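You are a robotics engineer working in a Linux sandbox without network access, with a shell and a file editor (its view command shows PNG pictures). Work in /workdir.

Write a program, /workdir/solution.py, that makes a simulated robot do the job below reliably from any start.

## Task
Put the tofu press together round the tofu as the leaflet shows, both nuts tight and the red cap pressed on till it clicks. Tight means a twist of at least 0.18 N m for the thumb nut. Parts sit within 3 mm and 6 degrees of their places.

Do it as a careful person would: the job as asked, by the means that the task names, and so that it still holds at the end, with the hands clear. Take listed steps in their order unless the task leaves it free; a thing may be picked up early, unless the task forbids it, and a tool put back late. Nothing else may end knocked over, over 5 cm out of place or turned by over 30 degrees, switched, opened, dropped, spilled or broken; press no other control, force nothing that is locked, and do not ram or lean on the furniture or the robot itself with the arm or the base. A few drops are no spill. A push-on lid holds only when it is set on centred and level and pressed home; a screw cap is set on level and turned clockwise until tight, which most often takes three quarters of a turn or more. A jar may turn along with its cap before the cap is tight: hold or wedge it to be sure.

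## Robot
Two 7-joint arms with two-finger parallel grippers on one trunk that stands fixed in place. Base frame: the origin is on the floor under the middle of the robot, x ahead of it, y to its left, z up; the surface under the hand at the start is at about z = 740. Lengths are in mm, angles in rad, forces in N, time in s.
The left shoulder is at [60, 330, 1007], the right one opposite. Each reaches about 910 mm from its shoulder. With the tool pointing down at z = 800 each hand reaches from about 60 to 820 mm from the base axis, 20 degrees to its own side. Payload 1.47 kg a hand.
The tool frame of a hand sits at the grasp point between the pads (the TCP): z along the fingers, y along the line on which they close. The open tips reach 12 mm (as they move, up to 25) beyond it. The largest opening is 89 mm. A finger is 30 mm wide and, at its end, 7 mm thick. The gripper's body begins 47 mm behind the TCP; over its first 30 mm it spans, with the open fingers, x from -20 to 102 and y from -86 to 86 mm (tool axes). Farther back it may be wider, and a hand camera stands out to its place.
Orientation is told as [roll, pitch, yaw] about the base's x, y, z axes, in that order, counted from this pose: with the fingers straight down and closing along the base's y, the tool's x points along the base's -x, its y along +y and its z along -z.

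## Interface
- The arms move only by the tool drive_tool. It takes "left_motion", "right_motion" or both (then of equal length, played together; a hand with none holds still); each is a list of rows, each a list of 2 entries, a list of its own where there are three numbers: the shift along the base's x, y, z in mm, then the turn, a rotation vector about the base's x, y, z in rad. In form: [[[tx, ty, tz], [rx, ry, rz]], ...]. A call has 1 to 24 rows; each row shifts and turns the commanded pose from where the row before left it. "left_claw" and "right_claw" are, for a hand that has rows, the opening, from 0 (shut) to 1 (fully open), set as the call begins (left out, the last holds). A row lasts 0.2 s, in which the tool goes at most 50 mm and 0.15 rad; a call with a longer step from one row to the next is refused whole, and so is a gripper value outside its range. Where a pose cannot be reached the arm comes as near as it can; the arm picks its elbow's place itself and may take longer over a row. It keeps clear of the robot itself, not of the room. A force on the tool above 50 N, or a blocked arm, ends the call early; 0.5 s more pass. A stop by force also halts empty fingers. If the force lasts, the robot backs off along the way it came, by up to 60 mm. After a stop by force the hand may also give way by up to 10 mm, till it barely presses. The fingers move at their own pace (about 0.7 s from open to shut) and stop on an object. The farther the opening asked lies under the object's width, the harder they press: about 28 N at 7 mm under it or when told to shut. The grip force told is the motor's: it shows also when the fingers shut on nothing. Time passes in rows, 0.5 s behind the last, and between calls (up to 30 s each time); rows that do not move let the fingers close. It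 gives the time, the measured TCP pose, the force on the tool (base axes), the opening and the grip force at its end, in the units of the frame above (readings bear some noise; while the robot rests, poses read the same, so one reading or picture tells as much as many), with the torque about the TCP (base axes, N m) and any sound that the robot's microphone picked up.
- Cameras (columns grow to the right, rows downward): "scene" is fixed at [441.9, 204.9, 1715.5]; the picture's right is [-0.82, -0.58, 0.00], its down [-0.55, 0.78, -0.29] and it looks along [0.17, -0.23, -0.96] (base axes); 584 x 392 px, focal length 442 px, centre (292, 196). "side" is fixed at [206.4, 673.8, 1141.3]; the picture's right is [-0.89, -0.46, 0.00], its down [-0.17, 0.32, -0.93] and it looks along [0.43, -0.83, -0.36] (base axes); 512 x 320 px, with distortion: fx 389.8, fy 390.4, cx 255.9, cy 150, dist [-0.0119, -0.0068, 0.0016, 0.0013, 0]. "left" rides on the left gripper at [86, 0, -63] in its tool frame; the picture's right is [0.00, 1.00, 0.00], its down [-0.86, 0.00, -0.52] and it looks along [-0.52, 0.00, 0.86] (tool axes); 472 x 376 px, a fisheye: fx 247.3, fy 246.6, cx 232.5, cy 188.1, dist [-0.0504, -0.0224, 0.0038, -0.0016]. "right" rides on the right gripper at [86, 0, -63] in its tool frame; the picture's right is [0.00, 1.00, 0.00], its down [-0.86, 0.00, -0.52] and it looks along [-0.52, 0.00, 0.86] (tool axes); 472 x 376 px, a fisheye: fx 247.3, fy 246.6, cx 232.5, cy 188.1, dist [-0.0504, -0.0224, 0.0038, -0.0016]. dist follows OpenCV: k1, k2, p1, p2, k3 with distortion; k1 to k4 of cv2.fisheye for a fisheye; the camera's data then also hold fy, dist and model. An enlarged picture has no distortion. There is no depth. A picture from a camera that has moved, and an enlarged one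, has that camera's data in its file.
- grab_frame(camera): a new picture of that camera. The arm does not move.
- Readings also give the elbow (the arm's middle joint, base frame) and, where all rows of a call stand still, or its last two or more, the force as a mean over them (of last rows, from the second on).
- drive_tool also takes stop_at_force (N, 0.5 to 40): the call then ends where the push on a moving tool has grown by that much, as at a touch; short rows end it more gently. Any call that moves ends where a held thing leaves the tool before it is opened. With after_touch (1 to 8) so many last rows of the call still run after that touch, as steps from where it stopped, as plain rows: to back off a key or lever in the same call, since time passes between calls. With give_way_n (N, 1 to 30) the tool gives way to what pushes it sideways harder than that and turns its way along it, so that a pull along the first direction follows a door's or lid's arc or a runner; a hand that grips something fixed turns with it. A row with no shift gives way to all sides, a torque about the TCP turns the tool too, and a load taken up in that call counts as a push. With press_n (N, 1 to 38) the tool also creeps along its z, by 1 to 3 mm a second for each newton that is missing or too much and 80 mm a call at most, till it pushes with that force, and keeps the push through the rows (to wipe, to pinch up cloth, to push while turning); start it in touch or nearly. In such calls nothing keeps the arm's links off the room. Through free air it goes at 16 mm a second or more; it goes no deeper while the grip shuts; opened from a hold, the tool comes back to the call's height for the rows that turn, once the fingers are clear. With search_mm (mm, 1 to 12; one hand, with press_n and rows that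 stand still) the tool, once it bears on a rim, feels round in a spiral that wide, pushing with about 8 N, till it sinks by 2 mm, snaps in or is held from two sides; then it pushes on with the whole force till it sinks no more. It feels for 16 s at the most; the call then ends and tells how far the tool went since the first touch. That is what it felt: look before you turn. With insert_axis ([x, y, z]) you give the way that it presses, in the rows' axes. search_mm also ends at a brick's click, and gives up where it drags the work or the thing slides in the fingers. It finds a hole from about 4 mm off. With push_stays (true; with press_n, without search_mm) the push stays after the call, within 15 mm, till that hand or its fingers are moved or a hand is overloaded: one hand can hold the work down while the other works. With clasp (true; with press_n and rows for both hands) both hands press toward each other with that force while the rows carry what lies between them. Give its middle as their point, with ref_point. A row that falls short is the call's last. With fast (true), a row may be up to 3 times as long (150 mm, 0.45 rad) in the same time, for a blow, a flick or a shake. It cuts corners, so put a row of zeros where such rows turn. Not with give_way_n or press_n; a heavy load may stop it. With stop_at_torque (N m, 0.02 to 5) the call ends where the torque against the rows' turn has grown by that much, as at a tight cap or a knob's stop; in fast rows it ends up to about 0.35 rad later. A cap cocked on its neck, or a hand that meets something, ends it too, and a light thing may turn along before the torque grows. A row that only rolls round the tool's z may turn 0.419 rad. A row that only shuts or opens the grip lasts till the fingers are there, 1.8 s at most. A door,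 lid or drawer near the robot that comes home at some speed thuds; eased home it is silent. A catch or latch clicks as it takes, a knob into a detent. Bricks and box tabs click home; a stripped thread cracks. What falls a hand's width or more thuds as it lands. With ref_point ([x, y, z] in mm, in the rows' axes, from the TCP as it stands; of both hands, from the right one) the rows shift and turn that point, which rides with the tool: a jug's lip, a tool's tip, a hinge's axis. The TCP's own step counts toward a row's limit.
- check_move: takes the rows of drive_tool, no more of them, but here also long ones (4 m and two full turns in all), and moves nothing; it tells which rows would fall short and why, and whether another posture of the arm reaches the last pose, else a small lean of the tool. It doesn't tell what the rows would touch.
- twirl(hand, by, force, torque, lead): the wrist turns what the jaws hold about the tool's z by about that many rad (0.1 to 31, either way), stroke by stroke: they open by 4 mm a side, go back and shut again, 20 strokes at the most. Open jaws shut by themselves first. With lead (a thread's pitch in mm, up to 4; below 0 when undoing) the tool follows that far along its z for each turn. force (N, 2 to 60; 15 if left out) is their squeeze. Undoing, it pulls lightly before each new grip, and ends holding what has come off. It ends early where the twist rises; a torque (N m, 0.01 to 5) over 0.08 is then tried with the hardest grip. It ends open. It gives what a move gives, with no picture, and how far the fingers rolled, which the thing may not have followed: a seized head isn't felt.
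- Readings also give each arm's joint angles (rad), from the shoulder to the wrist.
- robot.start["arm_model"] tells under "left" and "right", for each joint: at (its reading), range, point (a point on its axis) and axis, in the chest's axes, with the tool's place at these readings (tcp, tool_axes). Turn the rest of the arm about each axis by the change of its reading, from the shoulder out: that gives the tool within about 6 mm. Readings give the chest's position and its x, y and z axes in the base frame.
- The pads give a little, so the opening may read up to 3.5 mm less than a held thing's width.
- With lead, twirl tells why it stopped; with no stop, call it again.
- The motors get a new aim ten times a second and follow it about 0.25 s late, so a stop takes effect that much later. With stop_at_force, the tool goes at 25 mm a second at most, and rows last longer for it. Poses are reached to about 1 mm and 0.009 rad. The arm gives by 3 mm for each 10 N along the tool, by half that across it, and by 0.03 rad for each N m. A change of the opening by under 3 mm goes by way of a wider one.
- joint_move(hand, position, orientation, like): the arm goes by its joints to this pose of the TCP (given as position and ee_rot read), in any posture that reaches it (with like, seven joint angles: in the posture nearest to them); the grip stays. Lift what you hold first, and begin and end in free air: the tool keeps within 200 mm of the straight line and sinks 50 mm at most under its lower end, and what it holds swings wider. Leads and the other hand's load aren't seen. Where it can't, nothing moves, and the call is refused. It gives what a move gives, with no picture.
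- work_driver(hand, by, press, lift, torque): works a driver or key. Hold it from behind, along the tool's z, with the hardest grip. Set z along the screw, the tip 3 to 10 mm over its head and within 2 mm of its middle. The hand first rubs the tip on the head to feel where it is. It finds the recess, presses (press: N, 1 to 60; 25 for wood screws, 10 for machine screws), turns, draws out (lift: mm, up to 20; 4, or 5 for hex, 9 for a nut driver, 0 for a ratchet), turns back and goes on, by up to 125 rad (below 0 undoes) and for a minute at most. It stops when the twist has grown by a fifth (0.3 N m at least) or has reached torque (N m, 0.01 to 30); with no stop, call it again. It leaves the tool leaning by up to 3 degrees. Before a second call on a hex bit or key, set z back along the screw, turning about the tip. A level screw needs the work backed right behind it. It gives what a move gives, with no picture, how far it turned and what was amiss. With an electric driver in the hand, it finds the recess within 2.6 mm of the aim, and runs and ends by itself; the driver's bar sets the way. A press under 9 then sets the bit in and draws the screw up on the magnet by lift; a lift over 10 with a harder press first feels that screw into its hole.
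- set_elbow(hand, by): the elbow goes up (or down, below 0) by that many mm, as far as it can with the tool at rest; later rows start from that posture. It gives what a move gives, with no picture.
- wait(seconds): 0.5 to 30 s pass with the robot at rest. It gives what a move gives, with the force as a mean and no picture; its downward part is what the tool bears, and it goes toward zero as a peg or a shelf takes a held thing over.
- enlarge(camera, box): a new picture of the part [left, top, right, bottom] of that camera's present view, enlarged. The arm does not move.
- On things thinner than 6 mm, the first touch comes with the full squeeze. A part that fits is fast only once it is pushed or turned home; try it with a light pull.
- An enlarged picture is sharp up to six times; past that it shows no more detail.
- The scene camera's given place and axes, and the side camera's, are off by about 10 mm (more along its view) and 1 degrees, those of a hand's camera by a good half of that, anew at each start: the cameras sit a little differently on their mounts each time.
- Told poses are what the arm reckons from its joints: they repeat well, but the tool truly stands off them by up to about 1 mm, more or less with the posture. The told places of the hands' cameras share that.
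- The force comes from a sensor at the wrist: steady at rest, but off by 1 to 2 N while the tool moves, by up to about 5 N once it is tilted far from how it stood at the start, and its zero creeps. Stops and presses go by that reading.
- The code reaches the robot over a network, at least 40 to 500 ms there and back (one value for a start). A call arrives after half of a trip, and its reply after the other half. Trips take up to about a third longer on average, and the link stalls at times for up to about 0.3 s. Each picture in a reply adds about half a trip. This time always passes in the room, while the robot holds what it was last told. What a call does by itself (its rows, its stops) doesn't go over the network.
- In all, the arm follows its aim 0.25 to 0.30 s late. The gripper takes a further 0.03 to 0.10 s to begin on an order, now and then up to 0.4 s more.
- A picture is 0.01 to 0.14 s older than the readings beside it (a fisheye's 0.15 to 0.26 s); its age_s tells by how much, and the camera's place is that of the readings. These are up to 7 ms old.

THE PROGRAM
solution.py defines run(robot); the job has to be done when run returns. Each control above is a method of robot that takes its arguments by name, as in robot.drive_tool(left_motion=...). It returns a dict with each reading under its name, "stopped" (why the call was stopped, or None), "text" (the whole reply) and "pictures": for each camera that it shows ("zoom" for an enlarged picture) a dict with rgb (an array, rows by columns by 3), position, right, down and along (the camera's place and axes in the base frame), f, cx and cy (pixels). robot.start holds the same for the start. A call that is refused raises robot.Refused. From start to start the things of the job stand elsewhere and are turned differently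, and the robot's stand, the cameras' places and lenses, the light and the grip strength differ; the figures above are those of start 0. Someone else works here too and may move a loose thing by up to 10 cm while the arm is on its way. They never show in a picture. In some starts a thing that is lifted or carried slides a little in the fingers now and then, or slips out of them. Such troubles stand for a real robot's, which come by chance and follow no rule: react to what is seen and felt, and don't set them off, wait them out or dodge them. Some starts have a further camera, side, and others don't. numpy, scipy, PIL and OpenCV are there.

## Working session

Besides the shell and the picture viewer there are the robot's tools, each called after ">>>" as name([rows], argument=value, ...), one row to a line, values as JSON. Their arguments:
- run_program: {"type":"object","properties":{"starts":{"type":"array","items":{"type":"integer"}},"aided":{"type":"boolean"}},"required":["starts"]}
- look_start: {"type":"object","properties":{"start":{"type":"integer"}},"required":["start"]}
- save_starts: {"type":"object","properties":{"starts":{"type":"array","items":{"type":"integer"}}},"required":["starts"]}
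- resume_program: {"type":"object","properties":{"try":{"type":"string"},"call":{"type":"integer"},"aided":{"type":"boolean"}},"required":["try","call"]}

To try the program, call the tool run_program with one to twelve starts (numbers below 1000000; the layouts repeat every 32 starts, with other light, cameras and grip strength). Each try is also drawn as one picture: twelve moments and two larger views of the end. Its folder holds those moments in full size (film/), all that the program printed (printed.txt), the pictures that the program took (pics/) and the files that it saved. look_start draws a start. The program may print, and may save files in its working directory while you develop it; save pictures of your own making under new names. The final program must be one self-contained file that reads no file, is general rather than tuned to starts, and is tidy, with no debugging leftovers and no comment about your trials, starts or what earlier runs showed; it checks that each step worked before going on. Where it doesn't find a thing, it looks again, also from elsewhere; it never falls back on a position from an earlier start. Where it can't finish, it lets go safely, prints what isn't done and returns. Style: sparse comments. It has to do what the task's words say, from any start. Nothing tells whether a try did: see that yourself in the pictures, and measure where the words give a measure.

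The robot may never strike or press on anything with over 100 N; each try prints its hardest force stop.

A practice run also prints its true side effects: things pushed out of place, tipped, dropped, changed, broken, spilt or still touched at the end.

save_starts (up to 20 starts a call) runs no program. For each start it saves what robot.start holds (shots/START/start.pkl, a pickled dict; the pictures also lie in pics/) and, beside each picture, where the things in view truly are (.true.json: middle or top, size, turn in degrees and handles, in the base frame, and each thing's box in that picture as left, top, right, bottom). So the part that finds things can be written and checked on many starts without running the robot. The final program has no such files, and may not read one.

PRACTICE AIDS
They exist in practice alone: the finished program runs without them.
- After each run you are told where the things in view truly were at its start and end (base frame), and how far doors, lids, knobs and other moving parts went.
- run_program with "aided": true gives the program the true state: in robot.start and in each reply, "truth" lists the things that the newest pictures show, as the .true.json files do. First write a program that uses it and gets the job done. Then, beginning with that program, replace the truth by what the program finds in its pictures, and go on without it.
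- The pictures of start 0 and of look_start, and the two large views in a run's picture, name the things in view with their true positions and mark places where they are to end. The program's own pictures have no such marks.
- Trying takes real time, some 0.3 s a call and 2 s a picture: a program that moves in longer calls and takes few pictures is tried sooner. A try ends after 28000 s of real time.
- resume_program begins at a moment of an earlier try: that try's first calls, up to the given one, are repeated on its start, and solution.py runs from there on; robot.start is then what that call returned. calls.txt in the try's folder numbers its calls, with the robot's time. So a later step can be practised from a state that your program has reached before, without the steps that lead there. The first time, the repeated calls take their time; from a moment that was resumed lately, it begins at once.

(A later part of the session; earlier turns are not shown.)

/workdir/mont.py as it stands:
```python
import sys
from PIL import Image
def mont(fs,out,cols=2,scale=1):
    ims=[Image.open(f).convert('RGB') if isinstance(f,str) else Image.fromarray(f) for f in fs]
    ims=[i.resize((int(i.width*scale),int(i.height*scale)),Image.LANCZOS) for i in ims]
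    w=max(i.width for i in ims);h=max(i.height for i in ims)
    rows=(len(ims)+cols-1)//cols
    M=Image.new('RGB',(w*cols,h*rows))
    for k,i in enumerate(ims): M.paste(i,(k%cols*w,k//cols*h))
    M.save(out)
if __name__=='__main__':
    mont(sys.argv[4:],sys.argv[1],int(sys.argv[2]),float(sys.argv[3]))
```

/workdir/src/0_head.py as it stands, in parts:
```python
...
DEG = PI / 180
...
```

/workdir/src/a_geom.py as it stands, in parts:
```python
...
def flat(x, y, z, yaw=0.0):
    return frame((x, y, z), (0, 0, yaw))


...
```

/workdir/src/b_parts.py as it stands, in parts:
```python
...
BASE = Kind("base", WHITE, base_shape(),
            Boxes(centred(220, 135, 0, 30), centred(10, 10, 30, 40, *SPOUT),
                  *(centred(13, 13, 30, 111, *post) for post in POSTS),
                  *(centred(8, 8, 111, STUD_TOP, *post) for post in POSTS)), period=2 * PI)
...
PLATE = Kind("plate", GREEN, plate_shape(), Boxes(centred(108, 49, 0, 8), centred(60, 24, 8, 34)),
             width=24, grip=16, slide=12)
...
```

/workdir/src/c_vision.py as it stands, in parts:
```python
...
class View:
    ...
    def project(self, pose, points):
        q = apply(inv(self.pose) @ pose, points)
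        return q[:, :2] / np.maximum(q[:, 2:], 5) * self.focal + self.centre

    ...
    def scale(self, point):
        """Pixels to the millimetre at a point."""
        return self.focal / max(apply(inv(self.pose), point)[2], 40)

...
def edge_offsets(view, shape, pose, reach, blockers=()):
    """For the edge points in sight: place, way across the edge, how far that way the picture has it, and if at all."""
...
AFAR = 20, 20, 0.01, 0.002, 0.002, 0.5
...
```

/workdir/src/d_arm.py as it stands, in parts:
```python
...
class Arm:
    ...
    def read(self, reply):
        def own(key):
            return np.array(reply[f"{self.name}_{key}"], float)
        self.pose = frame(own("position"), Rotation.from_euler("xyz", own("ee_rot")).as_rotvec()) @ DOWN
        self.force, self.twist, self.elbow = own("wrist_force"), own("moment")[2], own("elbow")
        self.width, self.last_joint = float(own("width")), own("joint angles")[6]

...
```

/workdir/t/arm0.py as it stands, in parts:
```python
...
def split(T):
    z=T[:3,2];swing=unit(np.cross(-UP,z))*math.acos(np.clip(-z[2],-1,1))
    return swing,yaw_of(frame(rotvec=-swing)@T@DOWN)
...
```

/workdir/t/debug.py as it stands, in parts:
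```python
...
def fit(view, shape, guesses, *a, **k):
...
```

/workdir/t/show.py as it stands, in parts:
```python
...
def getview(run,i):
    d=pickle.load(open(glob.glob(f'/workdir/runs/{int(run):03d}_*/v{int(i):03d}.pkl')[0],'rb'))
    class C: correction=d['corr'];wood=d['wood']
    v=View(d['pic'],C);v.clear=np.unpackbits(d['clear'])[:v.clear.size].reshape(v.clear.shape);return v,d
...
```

```bash
cd /workdir && cat src/f_plan.py
```

```text
# ---------------------------------------------------------------- planning

LIFT = 25.0
CRUISE = TABLE + 185


@dataclass(eq=False)
class Grasp:
    cost: float
    hold: np.ndarray    # the tool in the thing's frame
    opening: float
    tilt: float
    square: bool        # the pads lie flat on the thing


@functools.lru_cache(None)
def grasps(kind):
    """Ways to take a thing, the plainest first. A leaning hand reaches farther."""
    top, ledge = kind.body.corners[-1, 1, 2], kind.body.corners[-1, 0, 2]
    slides = np.unique(np.linspace(-kind.slide, kind.slide, 5))
    slants = (0, -1, 1, -2, 2) if kind.period == PI else (0,)
    found = []
    for turn, slide, tilt, roll, skew in itertools.product(
            np.arange(0, 6.28, max(kind.period, PI / 8)), slides, np.arange(-20, 51, 10) * DEG,
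            np.multiply(slants, 7.5 * DEG), np.multiply(slants, 12 * DEG)):
        rise, end = abs(math.sin(roll)), tip(kind.width)
        opening = min(kind.width + 18 + 32 * abs(math.sin(skew)) + (top - kind.grip) * rise, WIDEST)
        low = max(kind.grip, ledge + 1.5 + (opening / 2 + 7) * rise - (end - tip(opening)) * math.cos(tilt))
        if low + kind.width / 2 * rise > top - 3:
            continue
        back = math.copysign(max(0, end * abs(math.sin(tilt)) - 16 * math.cos(tilt) + 2), tilt)
        hold = (flat(0, 0, 0, turn) @ flat(slide, 0, (top + low) / 2, skew) @ frame(rotvec=(roll, 0, 0))
                @ tool_pose((-back, 0, (low - top) / 2 + end * math.cos(tilt) + 16 * abs(math.sin(tilt))),
                            PI, (0, -tilt, 0)))
        cost = abs(tilt) + 3 * abs(roll) + 4 * abs(skew) + abs(slide) / 80
        found.append(Grasp(cost, hold, opening, tilt, roll == skew == 0))
    return sorted(found, key=lambda grasp: grasp.cost)


class Planner:
    def __init__(self, table):
        self.table = table

    def strain(self, arm, pose, width, part, lift=LIFT):
        """How awkward a pose is; infinite if it is out of reach or too tight."""
        room = self.table.room(arm, pose, width, part) if arm.reaches(pose, lift) else 0
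        return math.inf if room < 8 else max(0, 20 - room) / 20 + max(0, 15 - arm.slack(pose)) / 100

    def picks(self, part, to_seat):
        """(arm, grasp, seat) for taking a part, the best first; the seat is turned to suit the grasp."""
        kind, options, best = part.kind, [], math.inf
        steepest = {NUT: 0.0, CAP: 0.4}.get(kind, 0.6)
        for grasp, arm in itertools.product(grasps(kind), self.table.arms):
            if grasp.cost > best + 0.4:
                break
            if to_seat and not (grasp.square and abs(grasp.tilt) <= steepest):
                continue
            pick = part.pose @ grasp.hold
            cost = grasp.cost + self.strain(arm, pick, grasp.opening, part)
            if cost == math.inf or kind.body.gap(hand_bodies(round(grasp.opening))[1], grasp.hold) < 6:
                continue
            cost += 0.04 * abs(arm.winding(pick) - arm.winding(arm.pose)) + norm((pick - arm.pose)[:2, 3]) / 1500
            for turn in np.arange(0, 6.28, max(kind.period, PI / 4)) if to_seat else [0]:
                seat, extra = part.seat @ flat(0, 0, 0, turn), 0
                if to_seat:
                    place = self.table.base.pose @ seat @ grasp.hold
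                    extra = self.strain(arm, raised(place, 6), kind.width + 12, part, part.entry + 18)
                    extra += 0.06 * abs(arm.winding(place) - arm.winding(pick))
                    if kind is NUT and abs(arm.winding(place) - 3.05 - 2.25 * arm.side) > 0.4:
                        continue
                if extra < math.inf:
                    options.append((cost + extra, arm, grasp, seat if to_seat else None))
                    best = min(best, cost + extra)
        return [option[1:] for option in sorted(options, key=lambda option: option[0])]

    def free_places(self, arm, part, avoid=()):
        """Tool poses that lay the held part on a free spot of the table, handy for both arms."""
        here, home = (arm.pose @ arm.held)[:2, 3], self.table.base.pose[:2, 3]

        def detour(spot):
            handy = min(other.slack(other.upright((*spot, TABLE + 60), PI)) for other in self.table.arms)
            return norm(spot - here) + 0.5 * norm(spot - home) + 500 * (handy < 20)

        spots = sorted(np.mgrid[340:661:32, -320:321:32].reshape(2, -1).T, key=detour)
        for margin, place, turn in itertools.product((40, 22), spots, (0, 0.5, -0.5, 1, -1, 1.6, -1.6)):
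            pose = flat(*place, TABLE, yaw_of(arm.pose @ arm.held) + turn)
            gaps = [self.table.gap(part.kind.body, pose)] + [BASE.body.gap(part.kind.body, inv(a) @ pose) for a in avoid]
            if min(gaps) > margin and self.strain(arm, pose @ inv(arm.held), arm.width + 20, part) < 0.2:
                yield pose @ inv(arm.held)

    def way(self, arm, goal):
        """Poses that lead to the goal over all that stands between. A load stays as low as it can."""
        course = arm.course(goal)
        lowest = min(arm.pose[2, 3], goal[2, 3])
        if not arm.load and len(course) > 3:
            lowest = max(lowest, CRUISE)

        def at(pose, z):
            return arm.drawn_in(raised(pose, z - pose[2, 3]))

        def free(pose):
            return self.table.room(arm, pose, arm.width) > 15 and (
                not arm.load or self.table.gap(arm.load.kind.body, pose @ arm.held) > 15)

        levels = np.arange(lowest, TABLE + 340, 15)
        heights = [next((z for z in levels if free(at(pose, z))), TABLE + 340) for pose in course[1:-1]]
        heights = np.array([arm.pose[2, 3], *heights, goal[2, 3]])
        heights = np.minimum(np.maximum.accumulate(heights), np.maximum.accumulate(heights[::-1])[::-1])
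        heights = [heights[max(i - 1, 0):i + 2].max() for i in range(len(course))]
        return ([at(arm.pose, z) for z in np.arange(arm.pose[2, 3] + 40, heights[0], 40)]
                + [at(pose, z) for pose, z in zip(course, heights)]
                + [at(goal, z) for z in np.arange(goal[2, 3] + 40, heights[-1], 40)[::-1]] + [goal])

    def workable(self, base, spare=0.0):
        """Whether an upright hand gets over each stud."""
        return all(max(arm.slack(arm.upright(apply(base, (*post, STUD_TOP + 55)), PI)) for arm in self.table.arms) > spare
                   for post in POSTS)

    def pulls(self):
        """(parts in the way, post, shift, poses passed) for drawing the base within reach, the best first."""
        base, options = self.table.base, []
        for post, heading in itertools.product(POSTS, np.arange(0, 6.28, PI / 12)):
            step, trailing, passed = 10 * np.array([math.cos(heading), math.sin(heading), 0]), base.pose, []
            for count in range(1, 26):
                # The base moves somewhere between going straight and trailing freely behind its post.
                held = apply(trailing, (*post, 0))
                lever = held - trailing[:3, 3]
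                swivel = np.cross(lever, step)[2] / (lever @ lever + 90 ** 2)
                trailing = flat(*held + step, swivel) @ flat(*-held) @ trailing
                passed += [shifted(base.pose, count * step), trailing]
                if all(self.workable(pose, 8) for pose in passed[-2:]):
                    in_way = [thing for thing in self.table.standing(base) if not thing.mounted and
                              min(BASE.body.gap(thing.kind.body, inv(pose) @ thing.pose) for pose in passed)
                              < min(18, BASE.body.gap(thing.kind.body, inv(base.pose) @ thing.pose) - 3)]
                    if all(thing in self.table.parts for thing in in_way):
                        cost = 10 * count + 200 * len(in_way) + 150 * differ(BASE, base.pose, trailing)[1]
                        options.append((cost, in_way, post, count * step, passed))
                    break
        return [option[1:] for option in sorted(options, key=lambda option: option[0])]

    def post_holds(self, post, shift):
        """(arm, tool pose) for taking a post of the base under its thread."""
        base = self.table.base
        for tilt, arm, winding in itertools.product(np.arange(0, 51, 10) * DEG, self.table.arms,
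                                                    PI + np.array([0, 0.4, -0.4, 0.8, -0.8, 1.6, -1.6])):
            point = apply(base.pose, (*post, 100))
            pose = arm.upright(point, winding) @ frame(rotvec=(0, tilt, 0)) @ frame((0, 0, -14))
            if (BASE.body.gap(hand_bodies(36)[1], inv(base.pose) @ pose) > 8
                    and all(self.strain(arm, p, 36, base, 50) < 0.3 for p in (pose, shifted(pose, shift)))):
                yield arm, pose
```

```bash
cd /workdir && cat src/g_job.py; cat t/debug.py; cat build.sh
```

```text
# ---------------------------------------------------------------- the job

class Job:
    def __init__(self, robot):
        self.robot = robot
        self.table = Table(robot)
        self.planner = Planner(self.table)
        self.arms, self.base = self.table.arms, self.table.base

    def travel(self, arm, goal):
        arm.follow(self.planner.way(arm, goal), rest=2)
        if norm((goal - arm.pose)[:3, 3]) > 3:
            arm.trim(goal, 2)

    def park(self, arm):
        place = arm.shoulder + (240, 70 * arm.side, 0)
        if norm(place - arm.pose[:3, 3]) > 10:
            goal = arm.upright(place, np.clip(arm.last_joint + PI, 1, 5.2))
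            arm.follow(self.planner.way(arm, goal) if self.table.standing() else arm.course(goal), rest=1)

    def use(self, arm):
        self.park(self.arms[arm is self.arms[0]])
        if not arm.camera.calibrated:
            self.calibrate(arm)

    def calibrate(self, arm):
        """Looks at the base from all round, to learn how the hand's camera sits."""
        sightings, base = [], self.base.pose
        for winding in np.linspace(0.8, 5.4, 5)[::1 if arm.last_joint < 0 else -1]:
            self.travel(arm, arm.drawn_in(arm.upright(apply(base, (0, 0, 200)), winding) @ frame((40, 0, 0))))
            view = self.table.look(arm.camera)
            for guess in self.table.candidates(view, self.base)[:1] + [base]:
                pose = self.table.identify(view, self.base, guess, LOOSE)
                if pose is not None:
                    sightings.append((view, pose))
                    base = flat(*pose[:2, 3], TABLE, yaw_of(pose))
                    break
        if len(sightings) < 4:
            raise Setback(f"the {arm.name} camera does not find the base")
        arm.camera.correction, base = fit_camera(sightings)
        arm.camera.calibrated = True
        if not self.table.scene.calibrated:
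            self.table.align_scene(base)
        self.table.put(self.base, base)

    def search(self, thing):
        """Finds a thing: from afar, then with the arms out of the way, then with the hands' cameras."""
        if thing in self.table.survey():
            return
        for arm in self.arms:
            self.park(arm)
        if thing in self.table.survey():
            return
        for arm, (x, y) in itertools.product(self.arms, ((360, 340), (600, 380), (640, 110), (380, 110))):
            self.park(self.arms[arm is self.arms[0]])
            self.travel(arm, arm.upright((x, y * arm.side, TABLE + 230), 0.5))
            if self.table.find(self.table.look(arm.camera), thing):
                return
        raise Setback(f"the {thing.kind.name} is not to be seen")

    def choose(self, part, to_seat):
        for direct in (True, False)[not to_seat:]:
            for arm, grasp, seat in self.planner.picks(part, direct)[:12]:
                self.use(arm)
                poses = [part.pose @ grasp.hold] + ([self.base.pose @ seat @ grasp.hold] if direct else [])
                if arm.can_pass(*(p for pose in poses for p in (arm.drawn_in(raised(pose, 100)), pose))):
                    return arm, grasp, seat
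        raise Setback(f"no hand gets at the {part.kind.name}")

    def take(self, part, to_seat):
        """Picks a part up. Gives the arm, and the seat if the grasp serves for putting it there."""
        kind, looked = part.kind, False
        for _ in range(5):
            arm, grasp, seat = self.choose(part, to_seat)
            pick = part.pose @ grasp.hold
            near = pick @ frame((0, 0, (kind.grip - kind.body.corners[-1, 1, 2] - 7) / math.cos(grasp.tilt)))
            hover = arm.drawn_in(raised(near, 55))
            if looked and norm((hover - arm.pose)[:3, 3]) < 25 and norm(turn_of(inv(hover) @ arm.pose)) < 0.25:
                break
            self.travel(arm, hover)
            arm.grip(grasp.opening)
            view = self.table.look(arm.camera)
            looked = self.table.find(view, part)
            if not looked:
                raise Setback(f"the {kind.name} is no longer where it was")
            for other in self.table.standing(part):
                if not other.mounted:
                    self.table.follow(view, other)
        else:
            raise Setback(f"the {kind.name} does not stay put")
        if abs(arm.width - grasp.opening) > 3:
            arm.grip(grasp.opening)
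        arm.follow([hover, near])
        arm.trim(near, 0.7)
        if arm.feel(pick[:3, 3] - arm.pose[:3, 3], 4, step=3)["stopped"] and arm.pose[2, 3] > pick[2, 3] + 3:
            raise Setback(f"the fingers met something beside the {kind.name}")
        arm.grip(kind.width - kind.squeeze)
        arm.load, arm.held = part, inv(arm.pose) @ part.pose
        if grasp.square:
            arm.held[1, 3] = 0
        else:
            arm.held = arm.held @ flat(0, 0, 0, math.atan(-arm.held[1, 0] / arm.held[1, 1]))
        self.check_hold(arm)
        arm.follow([raised(arm.pose, dz) for dz in (4, 12, LIFT)])
        self.check_hold(arm)
        return arm, seat

    def check_hold(self, arm):
        kind = arm.load.kind
        if not kind.width - 0.6 * kind.squeeze - 0.5 < arm.width < kind.width + 8:
            arm.load = None
            raise Setback(f"the {kind.name} is not in the fingers")

    def let_go(self, arm):
        part, arm.load = arm.load, None
        part.pose = arm.pose @ arm.held
        arm.grip(arm.width + 12)
        arm.rise(65)

    def lay_down(self, arm, avoid=()):
        part = arm.load
        for goal in itertools.islice(self.planner.free_places(arm, part, avoid), 12):
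            if arm.can_pass(raised(goal, LIFT), goal):
                self.travel(arm, raised(goal, 12))
                self.check_hold(arm)
                arm.feel(-14 * UP, 2.5)
                self.let_go(arm)
                part.pose = flat(*part.pose[:2, 3], TABLE, yaw_of(part.pose))
                return
        raise Setback(f"there is no free place for the {part.kind.name}")

    def draw_base_near(self):
        for in_way, post, shift, passed in self.planner.pulls():
            for part in in_way:
                self.lay_down(self.take(part, False)[0], passed)
            for arm, pose in self.planner.post_holds(post, shift):
                self.use(arm)
                if not arm.can_pass(raised(pose, 50), pose, shifted(pose, shift)):
                    continue
                hold = inv(self.base.pose) @ pose
                self.travel(arm, arm.drawn_in(raised(pose, 70)))
                arm.grip(36)
                self.see_base(self.table.look(arm.camera))
                arm.trim(raised(self.base.pose @ hold, 50), 1)
                if arm.feel(-50 * UP, 5, step=5)["stopped"]:
                    raise Setback("the fingers met something beside the post")
                arm.grip(7)
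                arm.feel(shift, 25, step=5)
                self.table.put(self.base, shifted(self.base.pose, shift))
                arm.grip(36)
                arm.rise(80)
                if not self.table.find(self.table.look(arm.camera), self.base):
                    raise Setback("the base is not where it was drawn to")
                return
        raise Setback("the base cannot be brought within reach")

    def see_base(self, view):
        if not self.table.follow(view, self.base, 0.75):
            raise Setback("the base is no longer where it was")

    def aim(self, arm, seat):
        """Measures base and held part in one picture. Gives the tool's pose with the part on its seat."""
        self.check_hold(arm)
        kind, view = arm.load.kind, self.table.look(arm.camera)
        share, pose = fit(view, kind.shape, [arm.pose @ arm.held], GRIPPED if kind.period == PI else PINCHED, arm.pose)
        if share < 0.55:
            raise Setback(f"the {kind.name} has shifted in the fingers")
        arm.held = inv(arm.pose) @ pose
        self.see_base(view)
        base = flat(*self.base.pose[:3, 3], yaw_of(self.base.pose))
        return base @ seat @ inv(arm.held)

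    def insert(self, arm, seat):
        """Lowers the held part onto its seat; a cap or a nut only as far as it goes by itself."""
        part = arm.load
        self.travel(arm, raised(self.base.pose @ seat @ inv(arm.held), part.entry + 23))
        rests_at = {CAP: 7.5, NUT: 7.5}.get(part.kind, 0)
        for offset in ((0, 0, 0), (0, 0, 0), (0.8, 0, 0), (-0.8, 0, 0), (0, 0.8, 0), (0, -0.8, 0)):
            goal = self.aim(arm, seat @ frame(offset))
            arm.trim(raised(goal, part.entry + 4))
            arm.feel((goal[2, 3] - 3 - arm.pose[2, 3]) * UP, 3, step=1.5)
            self.check_hold(arm)
            if arm.pose[2, 3] < goal[2, 3] + rests_at + 2:
                return goal
            arm.follow([raised(arm.pose, goal[2, 3] + part.entry + 23 - arm.pose[2, 3])], rest=2)
        raise Setback(f"the {part.kind.name} does not go down onto its seat")

    def press_home(self, arm):
        if not any(arm.feel(-12 * UP, force).get("heard") for force in (13, 18)):
            raise Setback("the cap did not click")

    def turn(self, arm, axis, angle, sink=0.0, **options):
        """Turns the hand clockwise about an upright axis."""
        centred_on_axis = norm(axis - arm.pose[:2, 3]) < 0.05 and not sink
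        count = int(abs(angle) / (0.41 if centred_on_axis else 0.148)) + 1
        poses = [flat(*axis, -sink * t, -angle * t) @ flat(*-axis, 0) @ arm.pose for t in np.linspace(0, 1, count + 1)]
        rows = rows_between(poses)
        for first in range(0, count, 24):
            if arm.drive(rows[first:first + 24], **options)["stopped"]:
                return False
        return True

    def screw_down(self, arm, goal):
        """Runs the held nut down its stud, stroke by stroke, and tightens it."""
        nut = arm.load
        self.turn(arm, (arm.pose @ arm.held)[:2, 3], arm.stroke(), 0.75 * PITCH)
        arm.load, nut.pose = None, arm.pose @ arm.held
        for _ in range(14):
            arm.grip(NUT.width + 11)
            arm.spin(-arm.stroke(-1) // (PI / 4) * (PI / 4) + PI / 4)
            arm.grip(NUT.width - 3)
            if arm.spin(arm.stroke(), PITCH, stop_at_torque=0.15) and self.tighten(arm):
                arm.grip(NUT.width + 12)
                arm.rise(65)
                return
        raise Setback("the nut does not get tight")

    def tighten(self, arm):
        """Turns with the hardest grip till the twist is well over the mark or the jaws begin to give."""
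        arm.grip(0)
        flats, twists = arm.width, []
        for count in range(min(30, int((arm.stroke() + 0.4) / 0.06))):
            arm.spin(0.06)
            twists.append(arm.twist)
            flats, twist = min(flats, arm.width), np.mean(twists[-4:])
            if count >= 3 and twist > 0.3 or arm.width > flats + 0.9:
                return twist > 0.2
            if count >= 8 and twist < 0.06:
                break
        return False

    def verify(self, arm, part):
        view = self.table.look(arm.camera)
        self.see_base(view)
        seat = self.base.pose @ part.seat
        turns = np.arange(3) * NUT.period / 3 if part.kind is NUT else [0]
        share, pose = self.table.measure(view, part, [seat @ flat(0, 0, 0, turn) for turn in turns])
        shift, turn = differ(part.kind, seat, pose)
        if share > 0.55:
            part.pose = pose
        if share < 0.55 or shift > 2.4 or turn > 4 * DEG and part.kind.period == PI:
            raise Setback(f"the {part.kind.name} does not sit in its place")
        part.mounted = True

    def mount(self, part):
        for thing in (self.base, part):
            if thing.pose is None:
                self.search(thing)
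        if not self.table.scene.calibrated:
            self.use(min(self.arms, key=lambda arm: norm(arm.shoulder - part.pose[:3, 3])))
        if not self.planner.workable(self.base.pose):
            self.draw_base_near()
        arm, seat = self.take(part, True)
        if seat is None:
            self.lay_down(arm)
            arm, seat = self.take(part, True)
        if seat is None:
            raise Setback(f"no hand can bring the {part.kind.name} to its place")
        goal = self.insert(arm, seat)
        if part.kind is CAP:
            self.press_home(arm)
        if part.kind is NUT:
            self.screw_down(arm, goal)
        else:
            self.let_go(arm)
        self.verify(arm, part)

    def clear_hands(self):
        for arm in self.arms:
            if arm.load:
                arm.rise(30)
                self.check_hold(arm)
                self.lay_down(arm)
            elif arm.pose[2, 3] < CRUISE:
                arm.grip(arm.width + 12)
            self.park(arm)

    def assemble(self):
        self.clear_hands()
        for part in self.table.parts:
            for attempt in range(ATTEMPTS):
                try:
                    if attempt:
                        self.clear_hands()
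                        self.search(part)
                    else:
                        self.table.survey()
                    self.mount(part)
                    break
                except (Setback, self.robot.Refused) as setback:
                    print(f"{part.kind.name}: {setback}")
            else:
                return


ATTEMPTS = 2


def run(robot):
    job = Job(robot)
    for step in (job.assemble, job.clear_hands, job.clear_hands):
        try:
            step()
        except (Setback, robot.Refused) as setback:
            print(setback)
    left = [part.kind.name for part in job.table.parts if not part.mounted]
    print("Not in place: " + ", ".join(left) if left else "The press is put together.")


# ======== debug appendix
import pickle, time, traceback
np.set_printoptions(precision=2, suppress=True, linewidth=170)
_N = {'press base': BASE, 'drain grid': GRID, 'firm tofu block': TOFU, 'tofu mould': MOULD, 'press plate': PLATE, 'cross bar': BAR, 'thumb nut': NUT, 'spout cap': CAP, 'tofu dish': DISH}
class _D: t = 0; n = 0; truth = []; job = None; log = None; pics = 0; last = {}; t0 = time.time()
def _p(*a):
    _D.log.write(f"[{_D.n} {_D.t:.0f}s] " + ' '.join(str(x) for x in a) + '\n'); _D.log.flush()
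class _Robot:
    def __init__(s, r): s.r = r; s.start = r.start; s.Refused = r.Refused
    def __getattr__(s, name):
        def call(**k):
            try: r = getattr(s.r, name)(**k)
            except s.r.Refused as e: _p('REFUSED', name, e); raise
            finally: _D.n += 1
            _D.t = r.get('time_s', _D.t)
            if name == 'enlarge':
                _D.truth = r.get('truth') or []; _D.pic = r['pictures']['zoom']
            elif name == 'check_move':
                if any('fall short' in x for x in r): _p('check', r['text'][:260].replace('\n', ' '))
            else:
                h = k.get('hand') or ('left' if 'left_motion' in k else 'right')
                o = {a: round(b * (WIDEST if 'claw' in a else 1), 1) for a, b in k.items() if 'motion' not in a and isinstance(b, (int, float))}
                extra = [l[:170] for l in r['text'].split('\n') if l and not l.startswith(('left_', 'right_', 'chest', 'time_s', 'stopped'))]
                rows = np.array(k.get(h + '_motion', np.zeros((1, 2, 3))))
                _p('  .', h[0], len(rows), rows[:, 0].sum(0).round(1), o or '', r[h + '_position'], 'F', r[h + '_wrist_force'], 'M', r[h + '_moment'][2], 'w', r[h + '_width'], r[h + '_grasp_force'], 'j7', r[h + '_joint angles'][6], 'el', np.round(r[h + '_elbow']), (r['stopped'] or '')[:45], *extra)
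            return r
        return call
def _wrap(cls, name, before=None, after=None):
    f = getattr(cls, name)
    def g(*a, **k):
        if before: before(*a, **k)
        r = f(*a, **k)
        if after: after(r, *a, **k)
        return r
    setattr(cls, name, g)
def _looked(v, table, cam, box=None):
    _D.pics += 1
    pickle.dump(dict(pic=_D.pic, cam=cam.name, corr=cam.correction, wood=cam.wood, clear=np.packbits(v.clear), truth=_D.truth, n=_D.n,
                     arms=[(a.pose, a.width, a.load and a.load.kind.name, a.held) for a in table.arms], cams=[(c.correction, c.calibrated, c.wood) for c in (table.scene, *(a.camera for a in table.arms))],
                     things=[(t.kind.name, t.pose, t.mounted) for t in (table.leaflet, table.base, table.dish, *table.parts)]), open(f'v{_D.pics:03d}.pkl', 'wb'))
    _p('look', cam.name, f'v{_D.pics:03d}')
    for t in _D.truth:
        key = t['name']; c = np.array(t['centre']); old = _D.last.setdefault(key, [])
        if all(norm(c - o) > 3 for o in old[-(2 if 'nut' in key else 1):]):
            if len(old) > ('nut' in key): _p('   moved', key, c, t['yaw'], t['tilt'])
            if 'nut' in key and len(old) >= 2:
                keep = [o for o in old[-2:] if any(u['name'] == key and norm(o - u['centre']) < 3 for u in _D.truth)]
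                old += keep[:1] or old[-2:-1]
            old.append(c)
_wrap(Table, 'look', after=_looked)
_fit = fit
def fit(view, shape, guesses, *a, **k):
    q, p = _fit(view, shape, guesses, *a, **k)
    kind = next(x for x in (*_N.values(), LEAFLET) if x.shape is shape)
    c = apply(p, (0, 0, kind.body.corners[..., 2].max() / 2))
    ts = [t for t in _D.truth if _N.get(t['name']) is kind]; e = ''
    if ts:
        t = min(ts, key=lambda t: norm(t['centre'] - c))
        e = f"err {(c - t['centre']).round(1)} {wrap(yaw_of(p) - (t['yaw'] + 22.5 * (kind is NUT)) * DEG, kind.period) / DEG:.1f} tilt {t['tilt']}"
    if q > 0: _p('   fit', kind.name, f'{q:.2f}', p[:3, 3].round(1), f'{yaw_of(p) / DEG:.1f}', (p[:2, 2] / DEG).round(1), 'd', (p - guesses[0])[:3, 3].round(1), e)
    return q, p
for _m in ('calibrate', 'search', 'take', 'lay_down', 'draw_base_near', 'insert', 'screw_down', 'tighten', 'verify', 'mount', 'clear_hands'):
    _wrap(Job, _m, before=lambda s, *a, _m=_m, **k: _p('==' if _m == 'mount' else '--', _m, *[x.kind.name if isinstance(x, Thing) else x.name for x in a if isinstance(x, (Thing, Arm))], f'real {time.time() - _D.t0:.0f}'))
_wrap(Job, 'choose', after=lambda r, *a: _p('chose', r[0].name, f'tilt {r[1].tilt / DEG:.0f} cost {r[1].cost:.2f}', 'relay' if r[2] is None else ''))
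_wrap(Setback, '__init__', before=lambda s, m: _p('!! SETBACK', m))
_run = run
def run(robot):
    _D.log = open('trace.txt', 'w')
    try: _run(_Robot(robot))
    except Exception: print(traceback.format_exc())
    print(f'calls {_D.n} pictures {_D.pics} sim {_D.t:.0f} real {time.time() - _D.t0:.0f}')
#!/bin/bash
cd /workdir; cat src/*.py $@ > solution.py; python3 -c "import ast;ast.parse(open('solution.py').read())"; wc -l solution.py
```

```bash
cd /workdir && cat t/lib.py t/data.py t/show.py t/mock.py; ls runs runs/013_start1 | head -100; grep -v '   \. ' runs/013_start1/trace.txt | head -150
```

```text
import glob,sys,time,pickle
sys.path.insert(0,'/workdir');sys.path.insert(0,'/workdir/t')
for f in sorted(glob.glob('/workdir/src/*.py')): exec(compile(open(f).read(),f,'exec'))
from data import *
from mont import mont
np.set_printoptions(precision=2,suppress=True,linewidth=170)
NAMES={'press base':BASE,'drain grid':GRID,'firm tofu block':TOFU,'tofu mould':MOULD,'press plate':PLATE,'cross bar':BAR,'thumb nut':NUT,'spout cap':CAP,'tofu dish':DISH}
def tpose(t): return flat(t['centre'][0],t['centre'][1],t['foot_top_z'][0],(t['yaw']+(22.5 if 'nut' in t['name'] else 0))*DEG)
def draw(im,view,kind,pose,col=(0,255,255),k=1):
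    I=kind.shape.facing(apply(inv(pose),view.pose[:3,3]))
    for p in view.project(pose,kind.shape.edges[I,:3]):
        x,y=np.round((p+.5)*k-.5).astype(int)
        if 0<=y<im.shape[0] and 0<=x<im.shape[1]: im[y,x]=col
import pickle,json,glob,numpy as np
STARTS=list(range(16))+list(range(32,48))
def load(n): return pickle.load(open(f'/workdir/shots/{n}/start.pkl','rb'))
def truth(n):
    out={}
    for m in (n%32,n%32+32):
      for f in glob.glob(f'/workdir/shots/{m}/pics/*.true.json'):
        for t in json.load(open(f))['things']: out[(t['name'],tuple(t['centre']))]=t
    return list(out.values())
exec(open('/workdir/t/lib.py').read())
KINDS={k.name:k for k in (*NAMES.values(),LEAFLET)}
def getview(run,i):
    d=pickle.load(open(glob.glob(f'/workdir/runs/{int(run):03d}_*/v{int(i):03d}.pkl')[0],'rb'))
    class C: correction=d['corr'];wood=d['wood']
    v=View(d['pic'],C);v.clear=np.unpackbits(d['clear'])[:v.clear.size].reshape(v.clear.shape);return v,d
if __name__=='__main__':
    ims=[]
    for a in sys.argv[2:]:
        r,i=a.split(':') if ':' in a else (sys.argv[1],a)
        v,d=getview(r,i);im=d['pic']['rgb'].copy();held=[a[2] for a in d['arms']]
        for n,p,m in d['things']:
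            if p is not None and n not in held: draw(im,v,KINDS[n],p)
        for p,w,n,h in d['arms']:
            if n: draw(im,v,KINDS[n],p@h,(255,0,255))
        im[cv2.morphologyEx(v.clear,cv2.MORPH_GRADIENT,np.ones((2,2)))>0]=(60,60,255);ims.append(im)
    mont(ims,'/workdir/t/a.png',min(len(ims),3))
exec(open('/workdir/t/lib.py').read())
import random
class Mock:
    class Refused(Exception):pass
    def __init__(s,n):
        s.start=load(n);s.t=0;s.calls=0
def fake_drive(s,rows,**o):
    r=s.robot;r.calls+=1;r.t+=.8+.2*len(rows)
    assert len(rows)<=24
    if s.name+'_claw' in o:
        w=o[s.name+'_claw']*WIDEST;s.width=w
        for t in r.job.table.parts:
            if t.pose is not None and t.kind.body.distance(apply(inv(t.pose)@s.pose,[(0,0,20)]))<12:s.width=max(w,t.kind.width)
    for d,w in rows:
        P=s.pose.copy();P[:3,:3]=frame(rotvec=w)[:3,:3]@P[:3,:3];P[:3,3]+=d;s.pose=P
        s.last_joint+=wrap(s.winding(P)-PI-s.last_joint)
        if abs(s.last_joint)>3.05 or s.slack(P)<-5: print('   LIMIT',s.last_joint,s.slack(P))
        if r.job.table.standing():
            g=r.job.table.gap(hand_bodies(round(s.width))[1],P)
            if g<4: print('   NEAR',round(g,1),P[:3,3])
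        if s.load:r.top=max(r.top,(P@s.held)[2,3]-740)
    return {'stopped':None,'heard':'snap'}
Arm.drive=fake_drive;Arm.can_pass=lambda *a:True
Table.look=lambda *a:None;Table.find=lambda *a:True;Table.follow=lambda *a:True;Table.survey=lambda s:s.standing()
Job.aim=lambda s,arm,seat:s.base.pose@seat@inv(arm.held)
Job.screw_down=lambda s,arm,*a:s.let_go(arm)
def ver(s,arm,part):part.mounted=True;print(f' top{s.robot.top:.0f}',end=' |')
Job.verify=ver
tk=Job.take;ch=Job.choose
def choose(s,*a): s.last=ch(s,*a);return s.last
def take(s,part,d):
    s.robot.top=0;r=tk(s,part,d);arm,g,seat=s.last
    print(f" {part.kind.name} {arm.name[0]} t{g.tilt/DEG:.0f} c{g.cost:.1f}{'' if seat is not None else ' RELAY'}",end='');return r
Job.choose=choose;Job.take=take
db=Job.draw_base_near
def dbn(s):
    p=s.base.pose[:2,3].copy();db(s);print(' DRAG',s.base.pose[:2,3]-p,end='')
Job.draw_base_near=dbn
def setup(n):
    R=Mock(n);J=R.job=Job(R);R.top=0;T=J.table
    for t in truth(n):
        k=NAMES[t['name']];p=tpose(t)
        if any(o.kind is k and norm(o.pose[:2,3]-p[:2,3])<5 for o in T.standing()):continue
        next(o for o in (T.base,T.dish,*T.parts) if o.kind is k and o.pose is None).pose=p
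    v=View(R.start['pictures']['scene'],T.scene)
    L=fit(v,LEAFLET.shape,[spot(v,LEAFLET,frame((0,0,TABLE),(0,LEAFLET.lean,0)))[0][1]])[1];v.cover(L,LEAFLET.shape.corners,2)
    T.leaflet.pose=shifted(L,T.base.pose[:3,3]-spot(v,BASE,flat(0,0,TABLE))[0][1][:3,3])
    T.scene.calibrated=True
    for a in J.arms:a.camera.calibrated=True
    return R,J
if __name__=='__main__':
  for n in map(int,sys.argv[1:]):
    R,J=setup(n);t0=time.time();print(n,J.table.leaflet.pose[:2,3].round(),end='');J.assemble();print(f' sim {R.t:.0f}s calls {R.calls} cpu {time.time()-t0:.0f}s')
runs:
002_start0
003_start0
004_start0
005_start0
006_start0
007_start0
008_start0
009_start0
010_start0
011_start0
013_start1

runs/013_start1:
calls.txt
film
film.png
pics
printed.txt
solution.py
trace.txt
v001.pkl
v002.pkl
v003.pkl
v004.pkl
v005.pkl
v006.pkl
v007.pkl
v008.pkl
v009.pkl
v010.pkl
v011.pkl
v012.pkl
v013.pkl
v014.pkl
v015.pkl
v016.pkl
v017.pkl
v018.pkl
v019.pkl
v020.pkl
v021.pkl
v022.pkl
v023.pkl
v024.pkl
v025.pkl
v026.pkl
v027.pkl
v028.pkl
v029.pkl
v030.pkl
v031.pkl
v032.pkl
v033.pkl
v034.pkl
v035.pkl
v036.pkl
v037.pkl
v038.pkl
v039.pkl
v040.pkl
v041.pkl
v042.pkl
v043.pkl
v044.pkl
v045.pkl
v046.pkl
v047.pkl
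[0 0s] -- clear_hands real 0
[3 6s] look scene v001
[3 6s]    fit leaflet 0.87 [855.4  77.2 740. ] 1.7 [-50.6  -1.5] d [ 9.6 -1.5  0. ] 
[4 6s] look scene v002
[4 6s]    fit base 0.64 [628.5  94.3 740. ] 93.1 [0. 0.] d [ 0.4  1.2 -0. ] err [-10.4  -1.7   0.5] -0.9 tilt 0
[4 6s]    fit dish 0.56 [683.5 299.6 740. ] 89.8 [ 0. -0.] d [-1.6 -8.1  0. ] 
[5 6s] look scene v003
[5 6s]    fit cap 0.92 [793.9  -1.8 740. ] 3.7 [-0. -0.] d [-0.1 -0.4  0. ] err [-12.1  -0.8   0. ] 3.9 tilt 0
[6 6s] look scene v004
[6 6s]    fit grid 0.96 [552.9 376.4 740. ] 118.1 [-0.  0.] d [ 0.1 -0.2 -0. ] err [-10.1  -2.6  -0. ] 0.1 tilt 0
[7 6s] look scene v005
[7 6s]    fit tofu 1.00 [488.1 208.8 740. ] 87.1 [-0.  0.] d [-0.5 -1.1 -0. ] err [-9.9 -1.2 -0. ] 0.1 tilt 0
[8 6s] look scene v006
[8 6s]    fit mould 0.95 [ 648.2 -265.8  740. ] 174.9 [0. 0.] d [1.6 0.3 0. ] err [-10.8   0.2   0. ] -0.1 tilt 0
[9 6s] look scene v007
[9 6s]    fit plate 0.66 [ 553.4 -131.8  740. ] 23.4 [ 0. -0.] d [ 1.2 -0.1 -0. ] err [-9.6  0.2 -0. ] 0.4 tilt 0
[10 6s] look scene v008
[10 6s]    fit bar 0.90 [787.1 286.2 740. ] 81.7 [-0.  0.] d [ 1.6 -7.2  0. ] err [-11.9  -3.8   0. ] -0.3 tilt 0
[11 6s] look scene v009
[11 6s]    fit nut 0.91 [415.6   6.9 740. ] 5.8 [-0. -0.] d [-0.3  0.7 -0. ] err [-9.4 -0.1 -0. ] 0.3 tilt 0
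[12 6s] look scene v010
[12 6s]    fit nut 0.96 [506.5  91.6 740. ] 8.8 [-0.  0.] d [-0.9  0.1 -0. ] err [-9.5 -0.4 -0. ] 0.3 tilt 0
[12 6s] == mount cap real 20
[12 6s] -- search base real 20
[13 6s] look scene v011
[14 6s] look scene v012
[14 6s]    fit base 0.66 [628.6  94.3 740. ] 93.1 [0. 0.] d [ 0.4  1.2 -0. ] err [-10.4  -1.7   0.5] -0.9 tilt 0
[15 6s] look scene v013
[16 6s] look scene v014
[16 6s]    fit base 0.64 [628.6  94.2 740. ] 93.1 [0. 0.] d [ 0.4  1.1 -0. ] err [-10.4  -1.7   0.5] -0.9 tilt 0
[18 22s] look left v015
[20 26s] look left v016
[22 29s] look left v017
[22 29s]    fit base 0.69 [649.5  88.6 739.8] 93.4 [0. 0.] d [-1.9 -4.4 -0.2] err [10.5 -7.4  0.3] -0.6 tilt 0
[24 34s] look left v018
[24 34s]    fit base 0.88 [648.   83.7 739.7] 92.8 [ 0. -0.] d [ 0.8  1.6 -0.3] err [  9.  -12.3   0.2] -1.2 tilt 0
[25 39s] -- calibrate right real 52
[27 45s] look right v019
[27 45s]    fit base 0.93 [640.6  93.7 743.6] 93.4 [-0.1 -0.4] d [-2.3 -0.3  3.6] err [ 1.5 -2.7  4.1] -0.6 tilt 0
[29 50s] look right v020
[29 50s]    fit base 0.91 [638.8  93.7 744. ] 93.5 [-0.2 -0.1] d [-2.7 -0.7  4. ] err [-0.5 -2.5  4.5] -0.5 tilt 0
[31 55s] look right v021
[31 55s]    fit base 0.94 [638.9  94.6 743.3] 93.4 [-0.1  0.2] d [4.  4.3 3.3] err [-0.2 -1.2  3.8] -0.6 tilt 0
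[33 60s] look right v022
[33 60s]    fit base 0.96 [639.9  95.3 743.5] 93.4 [0.1 0.3] d [ 2.6 -3.7  3.5] err [ 1.  -0.4  4. ] -0.6 tilt 0
[35 64s] look right v023
[35 64s]    fit base 0.92 [640.7  94.8 743.6] 93.5 [ 0.4 -0.1] d [ 0.8 -2.7  3.6] err [ 2.2 -1.3  4.1] -0.5 tilt 0
[36 64s] look scene v024
[36 64s] -- take cap real 82
[37 71s] -- calibrate left real 85
[39 75s] look left v025
[39 75s]    fit base 0.90 [651.5  92.3 736.9] 92.9 [-0.3 -0.1] d [ 1.9  6.1 -3.1] err [12.1 -3.9 -2.6] -1.1 tilt 0
[41 80s] look left v026
[41 80s]    fit base 0.90 [645.8 105.1 737.2] 92.9 [ 0.1 -0.2] d [-0.9  5.4 -2.8] err [ 6.9  8.9 -2.3] -1.1 tilt 0
[43 85s] look left v027
[43 85s]    fit base 0.95 [631.6 105.1 736.8] 92.9 [0.4 0. ] d [-4.   6.9 -3.2] err [-7.   9.2 -2.7] -1.1 tilt 0
[45 90s] look left v028
[45 90s]    fit base 0.67 [620.7  92.6 731.1] 92.8 [-1.3  0.1] d [-0.5 -7.3 -8.9] err [-19.8  -3.3  -8.5] -1.2 tilt 0
[45 90s]    fit base 0.91 [626.1  92.5 737.6] 92.8 [0.2 0.2] d [ -5.4 -12.7  -2.4] err [-12.6  -3.3  -1.9] -1.2 tilt 0
[47 96s] look left v029
[47 96s]    fit base 0.87 [634.5  82.  737.3] 92.8 [0.1 0.4] d [-0.9 -2.5 -2.7] err [ -4.4 -13.5  -2.2] -1.2 tilt 0
[48 96s] chose left tilt 20 cost 0.35 
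[51 104s] look left v030
[51 104s]    fit cap 0.72 [803.3  -1.5 740. ] 21.4 [0. 0.] d [-1.8  0.8  0. ] err [-2.7 -0.5  0. ] -0.9 tilt 0
[51 104s]    fit leaflet 0.97 [855.3  83.6 740.4] 1.1 [-50.6  -0.9] d [ 7.9 -6.8  0. ] 
[51 104s]    fit base 0.75 [639.3  96.6 740. ] 92.6 [ 0. -0.] d [0.6 2.2 0. ] err [0.3 0.6 0.5] -1.4 tilt 0
[51 104s]    fit plate 0.53 [ 560.8 -124.2  740.3] 37.0 [-0. -0.] d [12.9 -2.   0. ] err [-2.2  7.8  0.3] 14.0 tilt 0
[52 104s] chose left tilt 30 cost 0.52 relay
[56 113s] -- lay_down left real 126
[61 125s] -- take cap real 139
[62 125s] chose left tilt 0 cost 0.00 
[65 131s] look left v031
[65 131s]    moved spout cap [503.  31. 750.] 56.0 0
[65 131s]    fit cap 0.97 [501.7  29.4 740. ] 23.5 [0. 0.] d [ 1.1 -1.5 -0. ] err [-1.3 -1.6 -0. ] 1.3 tilt 0
[65 131s]    fit base 1.00 [639.   92.1 740. ] 92.9 [ 0. -0.] d [ 0.4 -2.3  0. ] err [ 0.  -3.9  0.5] -1.1 tilt 0
[65 131s]    fit tofu 0.36 [482.5 212.2 740.1] 85.8 [-0.  0.] d [ 4.  -5.4  0. ] err [-15.5   2.2   0.1] -1.2 tilt 0
[65 131s]    fit nut 0.54 [413.6   7.8 740.1] 4.3 [-0.  0.] d [ 5.2 -7.  -0. ] err [-11.4   0.8   0.1] -1.2 tilt 0
[65 131s]    fit nut 0.23 [498.4  99.1 740.2] 18.4 [-0.  0.] d [ 0.1 -1.5  0. ] err [-17.6   7.1   0.2] 9.9 tilt 0
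[66 131s] chose left tilt 0 cost 0.00 
[69 139s] look left v032
[69 139s]    fit cap 0.95 [502.1  30.  739.9] 25.8 [0. 0.] d [ 0.4  0.6 -0. ] err [-0.9 -1.  -0.1] 3.5 tilt 0
[69 139s]    fit base 1.00 [639.6  93.  740. ] 92.8 [-0. -0.] d [ 0.6  0.9 -0. ] err [ 0.6 -3.   0.5] -1.2 tilt 0
[69 139s]    fit plate 0.33 [ 550.1 -110.9  740.2] 24.2 [-0.  0.] d [ 2.2 11.3 -0. ] err [-12.9  21.1   0.2] 1.2 tilt 0
[69 139s]    fit nut 0.36 [413.4   4.3 740.1] 12.0 [-0.  0.] d [  4.9 -10.5  -0. ] err [-11.6  -2.7   0.1] 6.5 tilt 0
[69 139s]    fit nut 0.30 [503.6 104.8 740.2] 9.2 [-0.  0.] d [ 5.3  4.2 -0. ] err [-12.4  12.8   0.2] 0.7 tilt 0
[70 139s] chose left tilt 0 cost 0.00 
[76 152s] -- insert left real 177
[78 155s] look left v033
[78 155s]    moved spout cap [685. 147. 813.] 55.0 0
[78 155s]    fit cap 0.94 [685.3 145.7 802.7] 2.9 [ 0.2 -0.1] d [-0.  -0.   0.7] err [ 0.3 -1.3 -0.3] 4.1 tilt 0
[78 155s]    fit base 0.94 [637.4  94.3 739.7] 92.9 [-0. -0.] d [-2.2  1.3 -0.3] err [-1.6 -1.7  0.2] -1.1 tilt 0
[85 171s] -- verify left cap real 208
[86 171s] look left v034
[86 171s]    moved spout cap [684. 148. 780.] 51.0 0
[86 171s]    fit base 0.94 [637.4  94.3 739.5] 92.9 [-0. -0.] d [ 0.   0.  -0.1] err [-1.6 -1.7  0. ] -1.1 tilt 0
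[86 171s]    fit cap 1.00 [683.7 147.  769.5] 78.7 [-0. -0.] d [ 0.8  0.  -0. ] err [-0.3 -1.  -0.5] 5.2 tilt 0
[87 171s] look scene v035
[87 171s]    fit leaflet 0.91 [845.9  89.6 740. ] 3.0 [-50.5  -2.7] d [ 7.8 -2.7 -0. ] 
[88 171s] look scene v036
[88 171s]    fit base 0.62 [621.7 105.5 740. ] 94.2 [-0.  0.] d [2.4 0.8 0. ] err [-17.3   9.5   0.5] 0.2 tilt 0
[88 171s] == mount grid real 214
[88 171s] -- take grid real 214
[89 171s] chose left tilt 20 cost 0.50 
[92 180s] look left v037
[92 180s]    fit grid 0.46 [544.7 394.9 740.1] 117.5 [-0.  0.] d [ 3.4  9.  -0.1] err [-18.3  15.9   0.1] -0.5 tilt 0
[92 180s]    fit grid 0.98 [562.7 377.4 739.8] 117.6 [-0.  0.] d [ 0.1  0.2 -0.2] err [-0.3 -1.6 -0.2] -0.4 tilt 0
[92 180s]    fit tofu 0.64 [484.1 210.6 740.2] 86.7 [-0.  0.] d [ 5.7 -7.   0. ] err [-13.9   0.6   0.2] -0.3 tilt 0
[93 180s] chose left tilt 20 cost 0.50 
[97 189s] -- insert left real 234
[99 193s] look left v038
[99 193s]    moved drain grid [629.  96. 801.] 93.0 0
[99 193s]    fit grid 0.97 [628.1  94.2 792.2] 92.9 [0.1 0.6] d [-0.5  0.2 -0.4] err [-0.8 -1.7 -0.8] -0.1 tilt 0
[99 193s]    fit base 0.91 [638.8  93.8 739.7] 92.9 [-0.1 -0. ] d [ 1.4 -0.5  0.2] err [-0.2 -2.2  0.2] -1.1 tilt 0
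[108 208s] -- verify left grid real 268
[109 208s] look left v039
[109 208s]    moved drain grid [631.  95. 772.] 94.0 0
[109 208s]    fit base 0.84 [638.7  93.9 739.7] 92.9 [-0.1 -0. ] d [-0.1  0.1 -0. ] err [-0.4 -2.1  0.2] -1.1 tilt 0
[109 208s]    fit grid 0.99 [629.8  93.7 763.7] 92.9 [-0.1 -0. ] d [-0.9  0.2 -0. ] err [-1.2 -1.3 -0.3] -1.1 tilt 0
[110 208s] look scene v040
[111 208s] look scene v041
[111 208s]    fit base 0.85 [621.6 105.5 740. ] 94.2 [-0.  0.] d [ 0.5  0.6 -0. ] err [-17.4   9.5   0.5] 0.2 tilt 0
[111 208s] == mount tofu real 275
[111 208s] -- take tofu real 275
[112 208s] chose left tilt 10 cost 0.17 
[115 217s] look left v042
[115 217s]    fit tofu 0.28 [475.5 210.  740.1] 85.8 [-0.  0.] d [-3.  -7.6 -0. ] err [-22.6   0.    0.1] -1.2 tilt 0
[115 217s]    fit tofu 0.96 [496.2 208.8 740. ] 86.6 [0. 0.] d [ 0.6 -1.6 -0. ] err [-1.8 -1.2 -0. ] -0.4 tilt 0
[115 217s]    fit nut 0.30 [504.8  98.9 740.2] 12.8 [-0.  0.] d [ 6.6 -1.7  0. ] err [-11.2   6.9   0.2] 4.3 tilt 0
[116 217s] chose left tilt 10 cost 0.17 
[120 226s] -- insert left real 297
[122 229s] look left v043
[122 229s]    moved firm tofu block [614. 107. 822.] -85.0 0
[122 229s]    fit tofu 0.98 [613.4 106.  802.7] 93.8 [ 0.3 -0.7] d [-0.6  1.5 -0.9] err [-0.5 -1.2 -1.3] -1.2 tilt 0
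[122 229s]    fit base 0.36 [626.5 101.8 739.9] 92.5 [ 0. -0.] d [ 4.9 -3.7 -0.1] err [-12.5   5.8   0.4] -1.5 tilt 0
[122 229s] !! SETBACK the base is no longer where it was
[122 229s] -- clear_hands real 306
[123 232s] -- lay_down left real 309
[129 246s] -- search tofu real 333
[130 246s] look scene v044
[130 246s]    moved firm tofu block [437. 160. 758.] -143.0 0
[131 246s] look scene v045
[131 246s]    fit tofu 0.99 [418.5 167.4 740. ] 37.8 [ 0. -0.] d [ 0.9 -1.8  0. ] err [-18.5   7.4   0. ] 0.8 tilt 0
[131 246s] == mount tofu real 336
[131 246s] -- take tofu real 336
[132 246s] chose left tilt 10 cost 0.17 
[135 254s] look left v046
[135 254s]    fit tofu 0.27 [430.9 165.2 740. ] 35.7 [ 0. -0.] d [12.5 -2.1 -0. ] err [-6.   5.2 -0. ] -1.3 tilt 0
[135 254s]    fit tofu 1.00 [435.2 159.4 740. ] 36.5 [ 0. -0.] d [ 0.4 -0.8  0. ] err [-1.8 -0.6  0. ] -0.5 tilt 0
[135 254s]    fit dish 0.30 [673.2 311.2 740.2] 91.6 [-0.  0.] d [0.5 0.5 0. ] err [-21.8   1.2   0.2] 1.6 tilt 0
[135 254s]    fit bar 0.27 [771.8 299.1 740.3] 72.2 [-0.  0.] d [-4.7  0.5  0. ] err [-27.2   9.1   0.3] -9.8 tilt 0
```

View /workdir/start0/pics/000_scene.png

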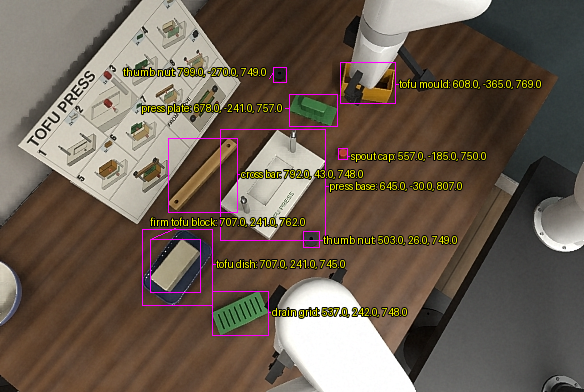

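```bash
cd /workdir && cat > t/q1.py <<'E'
exec(open('/workdir/t/show.py').read().split("if __name__")[0])
ims=[]
for i,kind,g in ((2,BASE,flat(628.5,94.3,740,93.1*DEG)),(7,PLATE,flat(553.4,-131.8,740,23.4*DEG))):
    v,d=getview(13,i)
    for doubt in (AFAR,(20,20,30,.02,.02,.5)):
        q,p=fit(v,kind.shape,[g],doubt);print(kind.name,q,p[:3,3],p[:2,2]/DEG,v.scale(p[:3,3]),v.grain)
    im=cv2.resize(d['pic']['rgb'],None,fx=1.5,fy=1.5)
    pts,ac,off,seen=edge_offsets(v,kind.shape,p,1)
    for px,o,s in zip(v.project(p,pts),off,seen):
        cv2.circle(im,tuple(((px+.5)*1.5).astype(int)),1,(0,255,255) if s and abs(o)<.3+.5/v.scale(p[:3,3]) else (255,255,0) if s else (255,0,0),-1)
    ims.append(im)
mont(ims,'/workdir/t/a.png',2)
E
python3 t/q1.py
```

```text
base 0.6447368421052632 [628.55  94.29 740.  ] [0.01 0.01] 1.2559338117587417 6.141429
base 0.8390501319261213 [633.14  97.58 727.58] [-0.11 -0.63] 1.2401654470487247 6.141429
plate 0.6648351648351648 [ 552.75 -134.25  740.  ] [0. 0.] 2.669060145769793 5.5813584
plate 0.978021978021978 [ 557.73 -133.46  720.74] [0.06 0.03] 2.617879492362438 5.5813584
```

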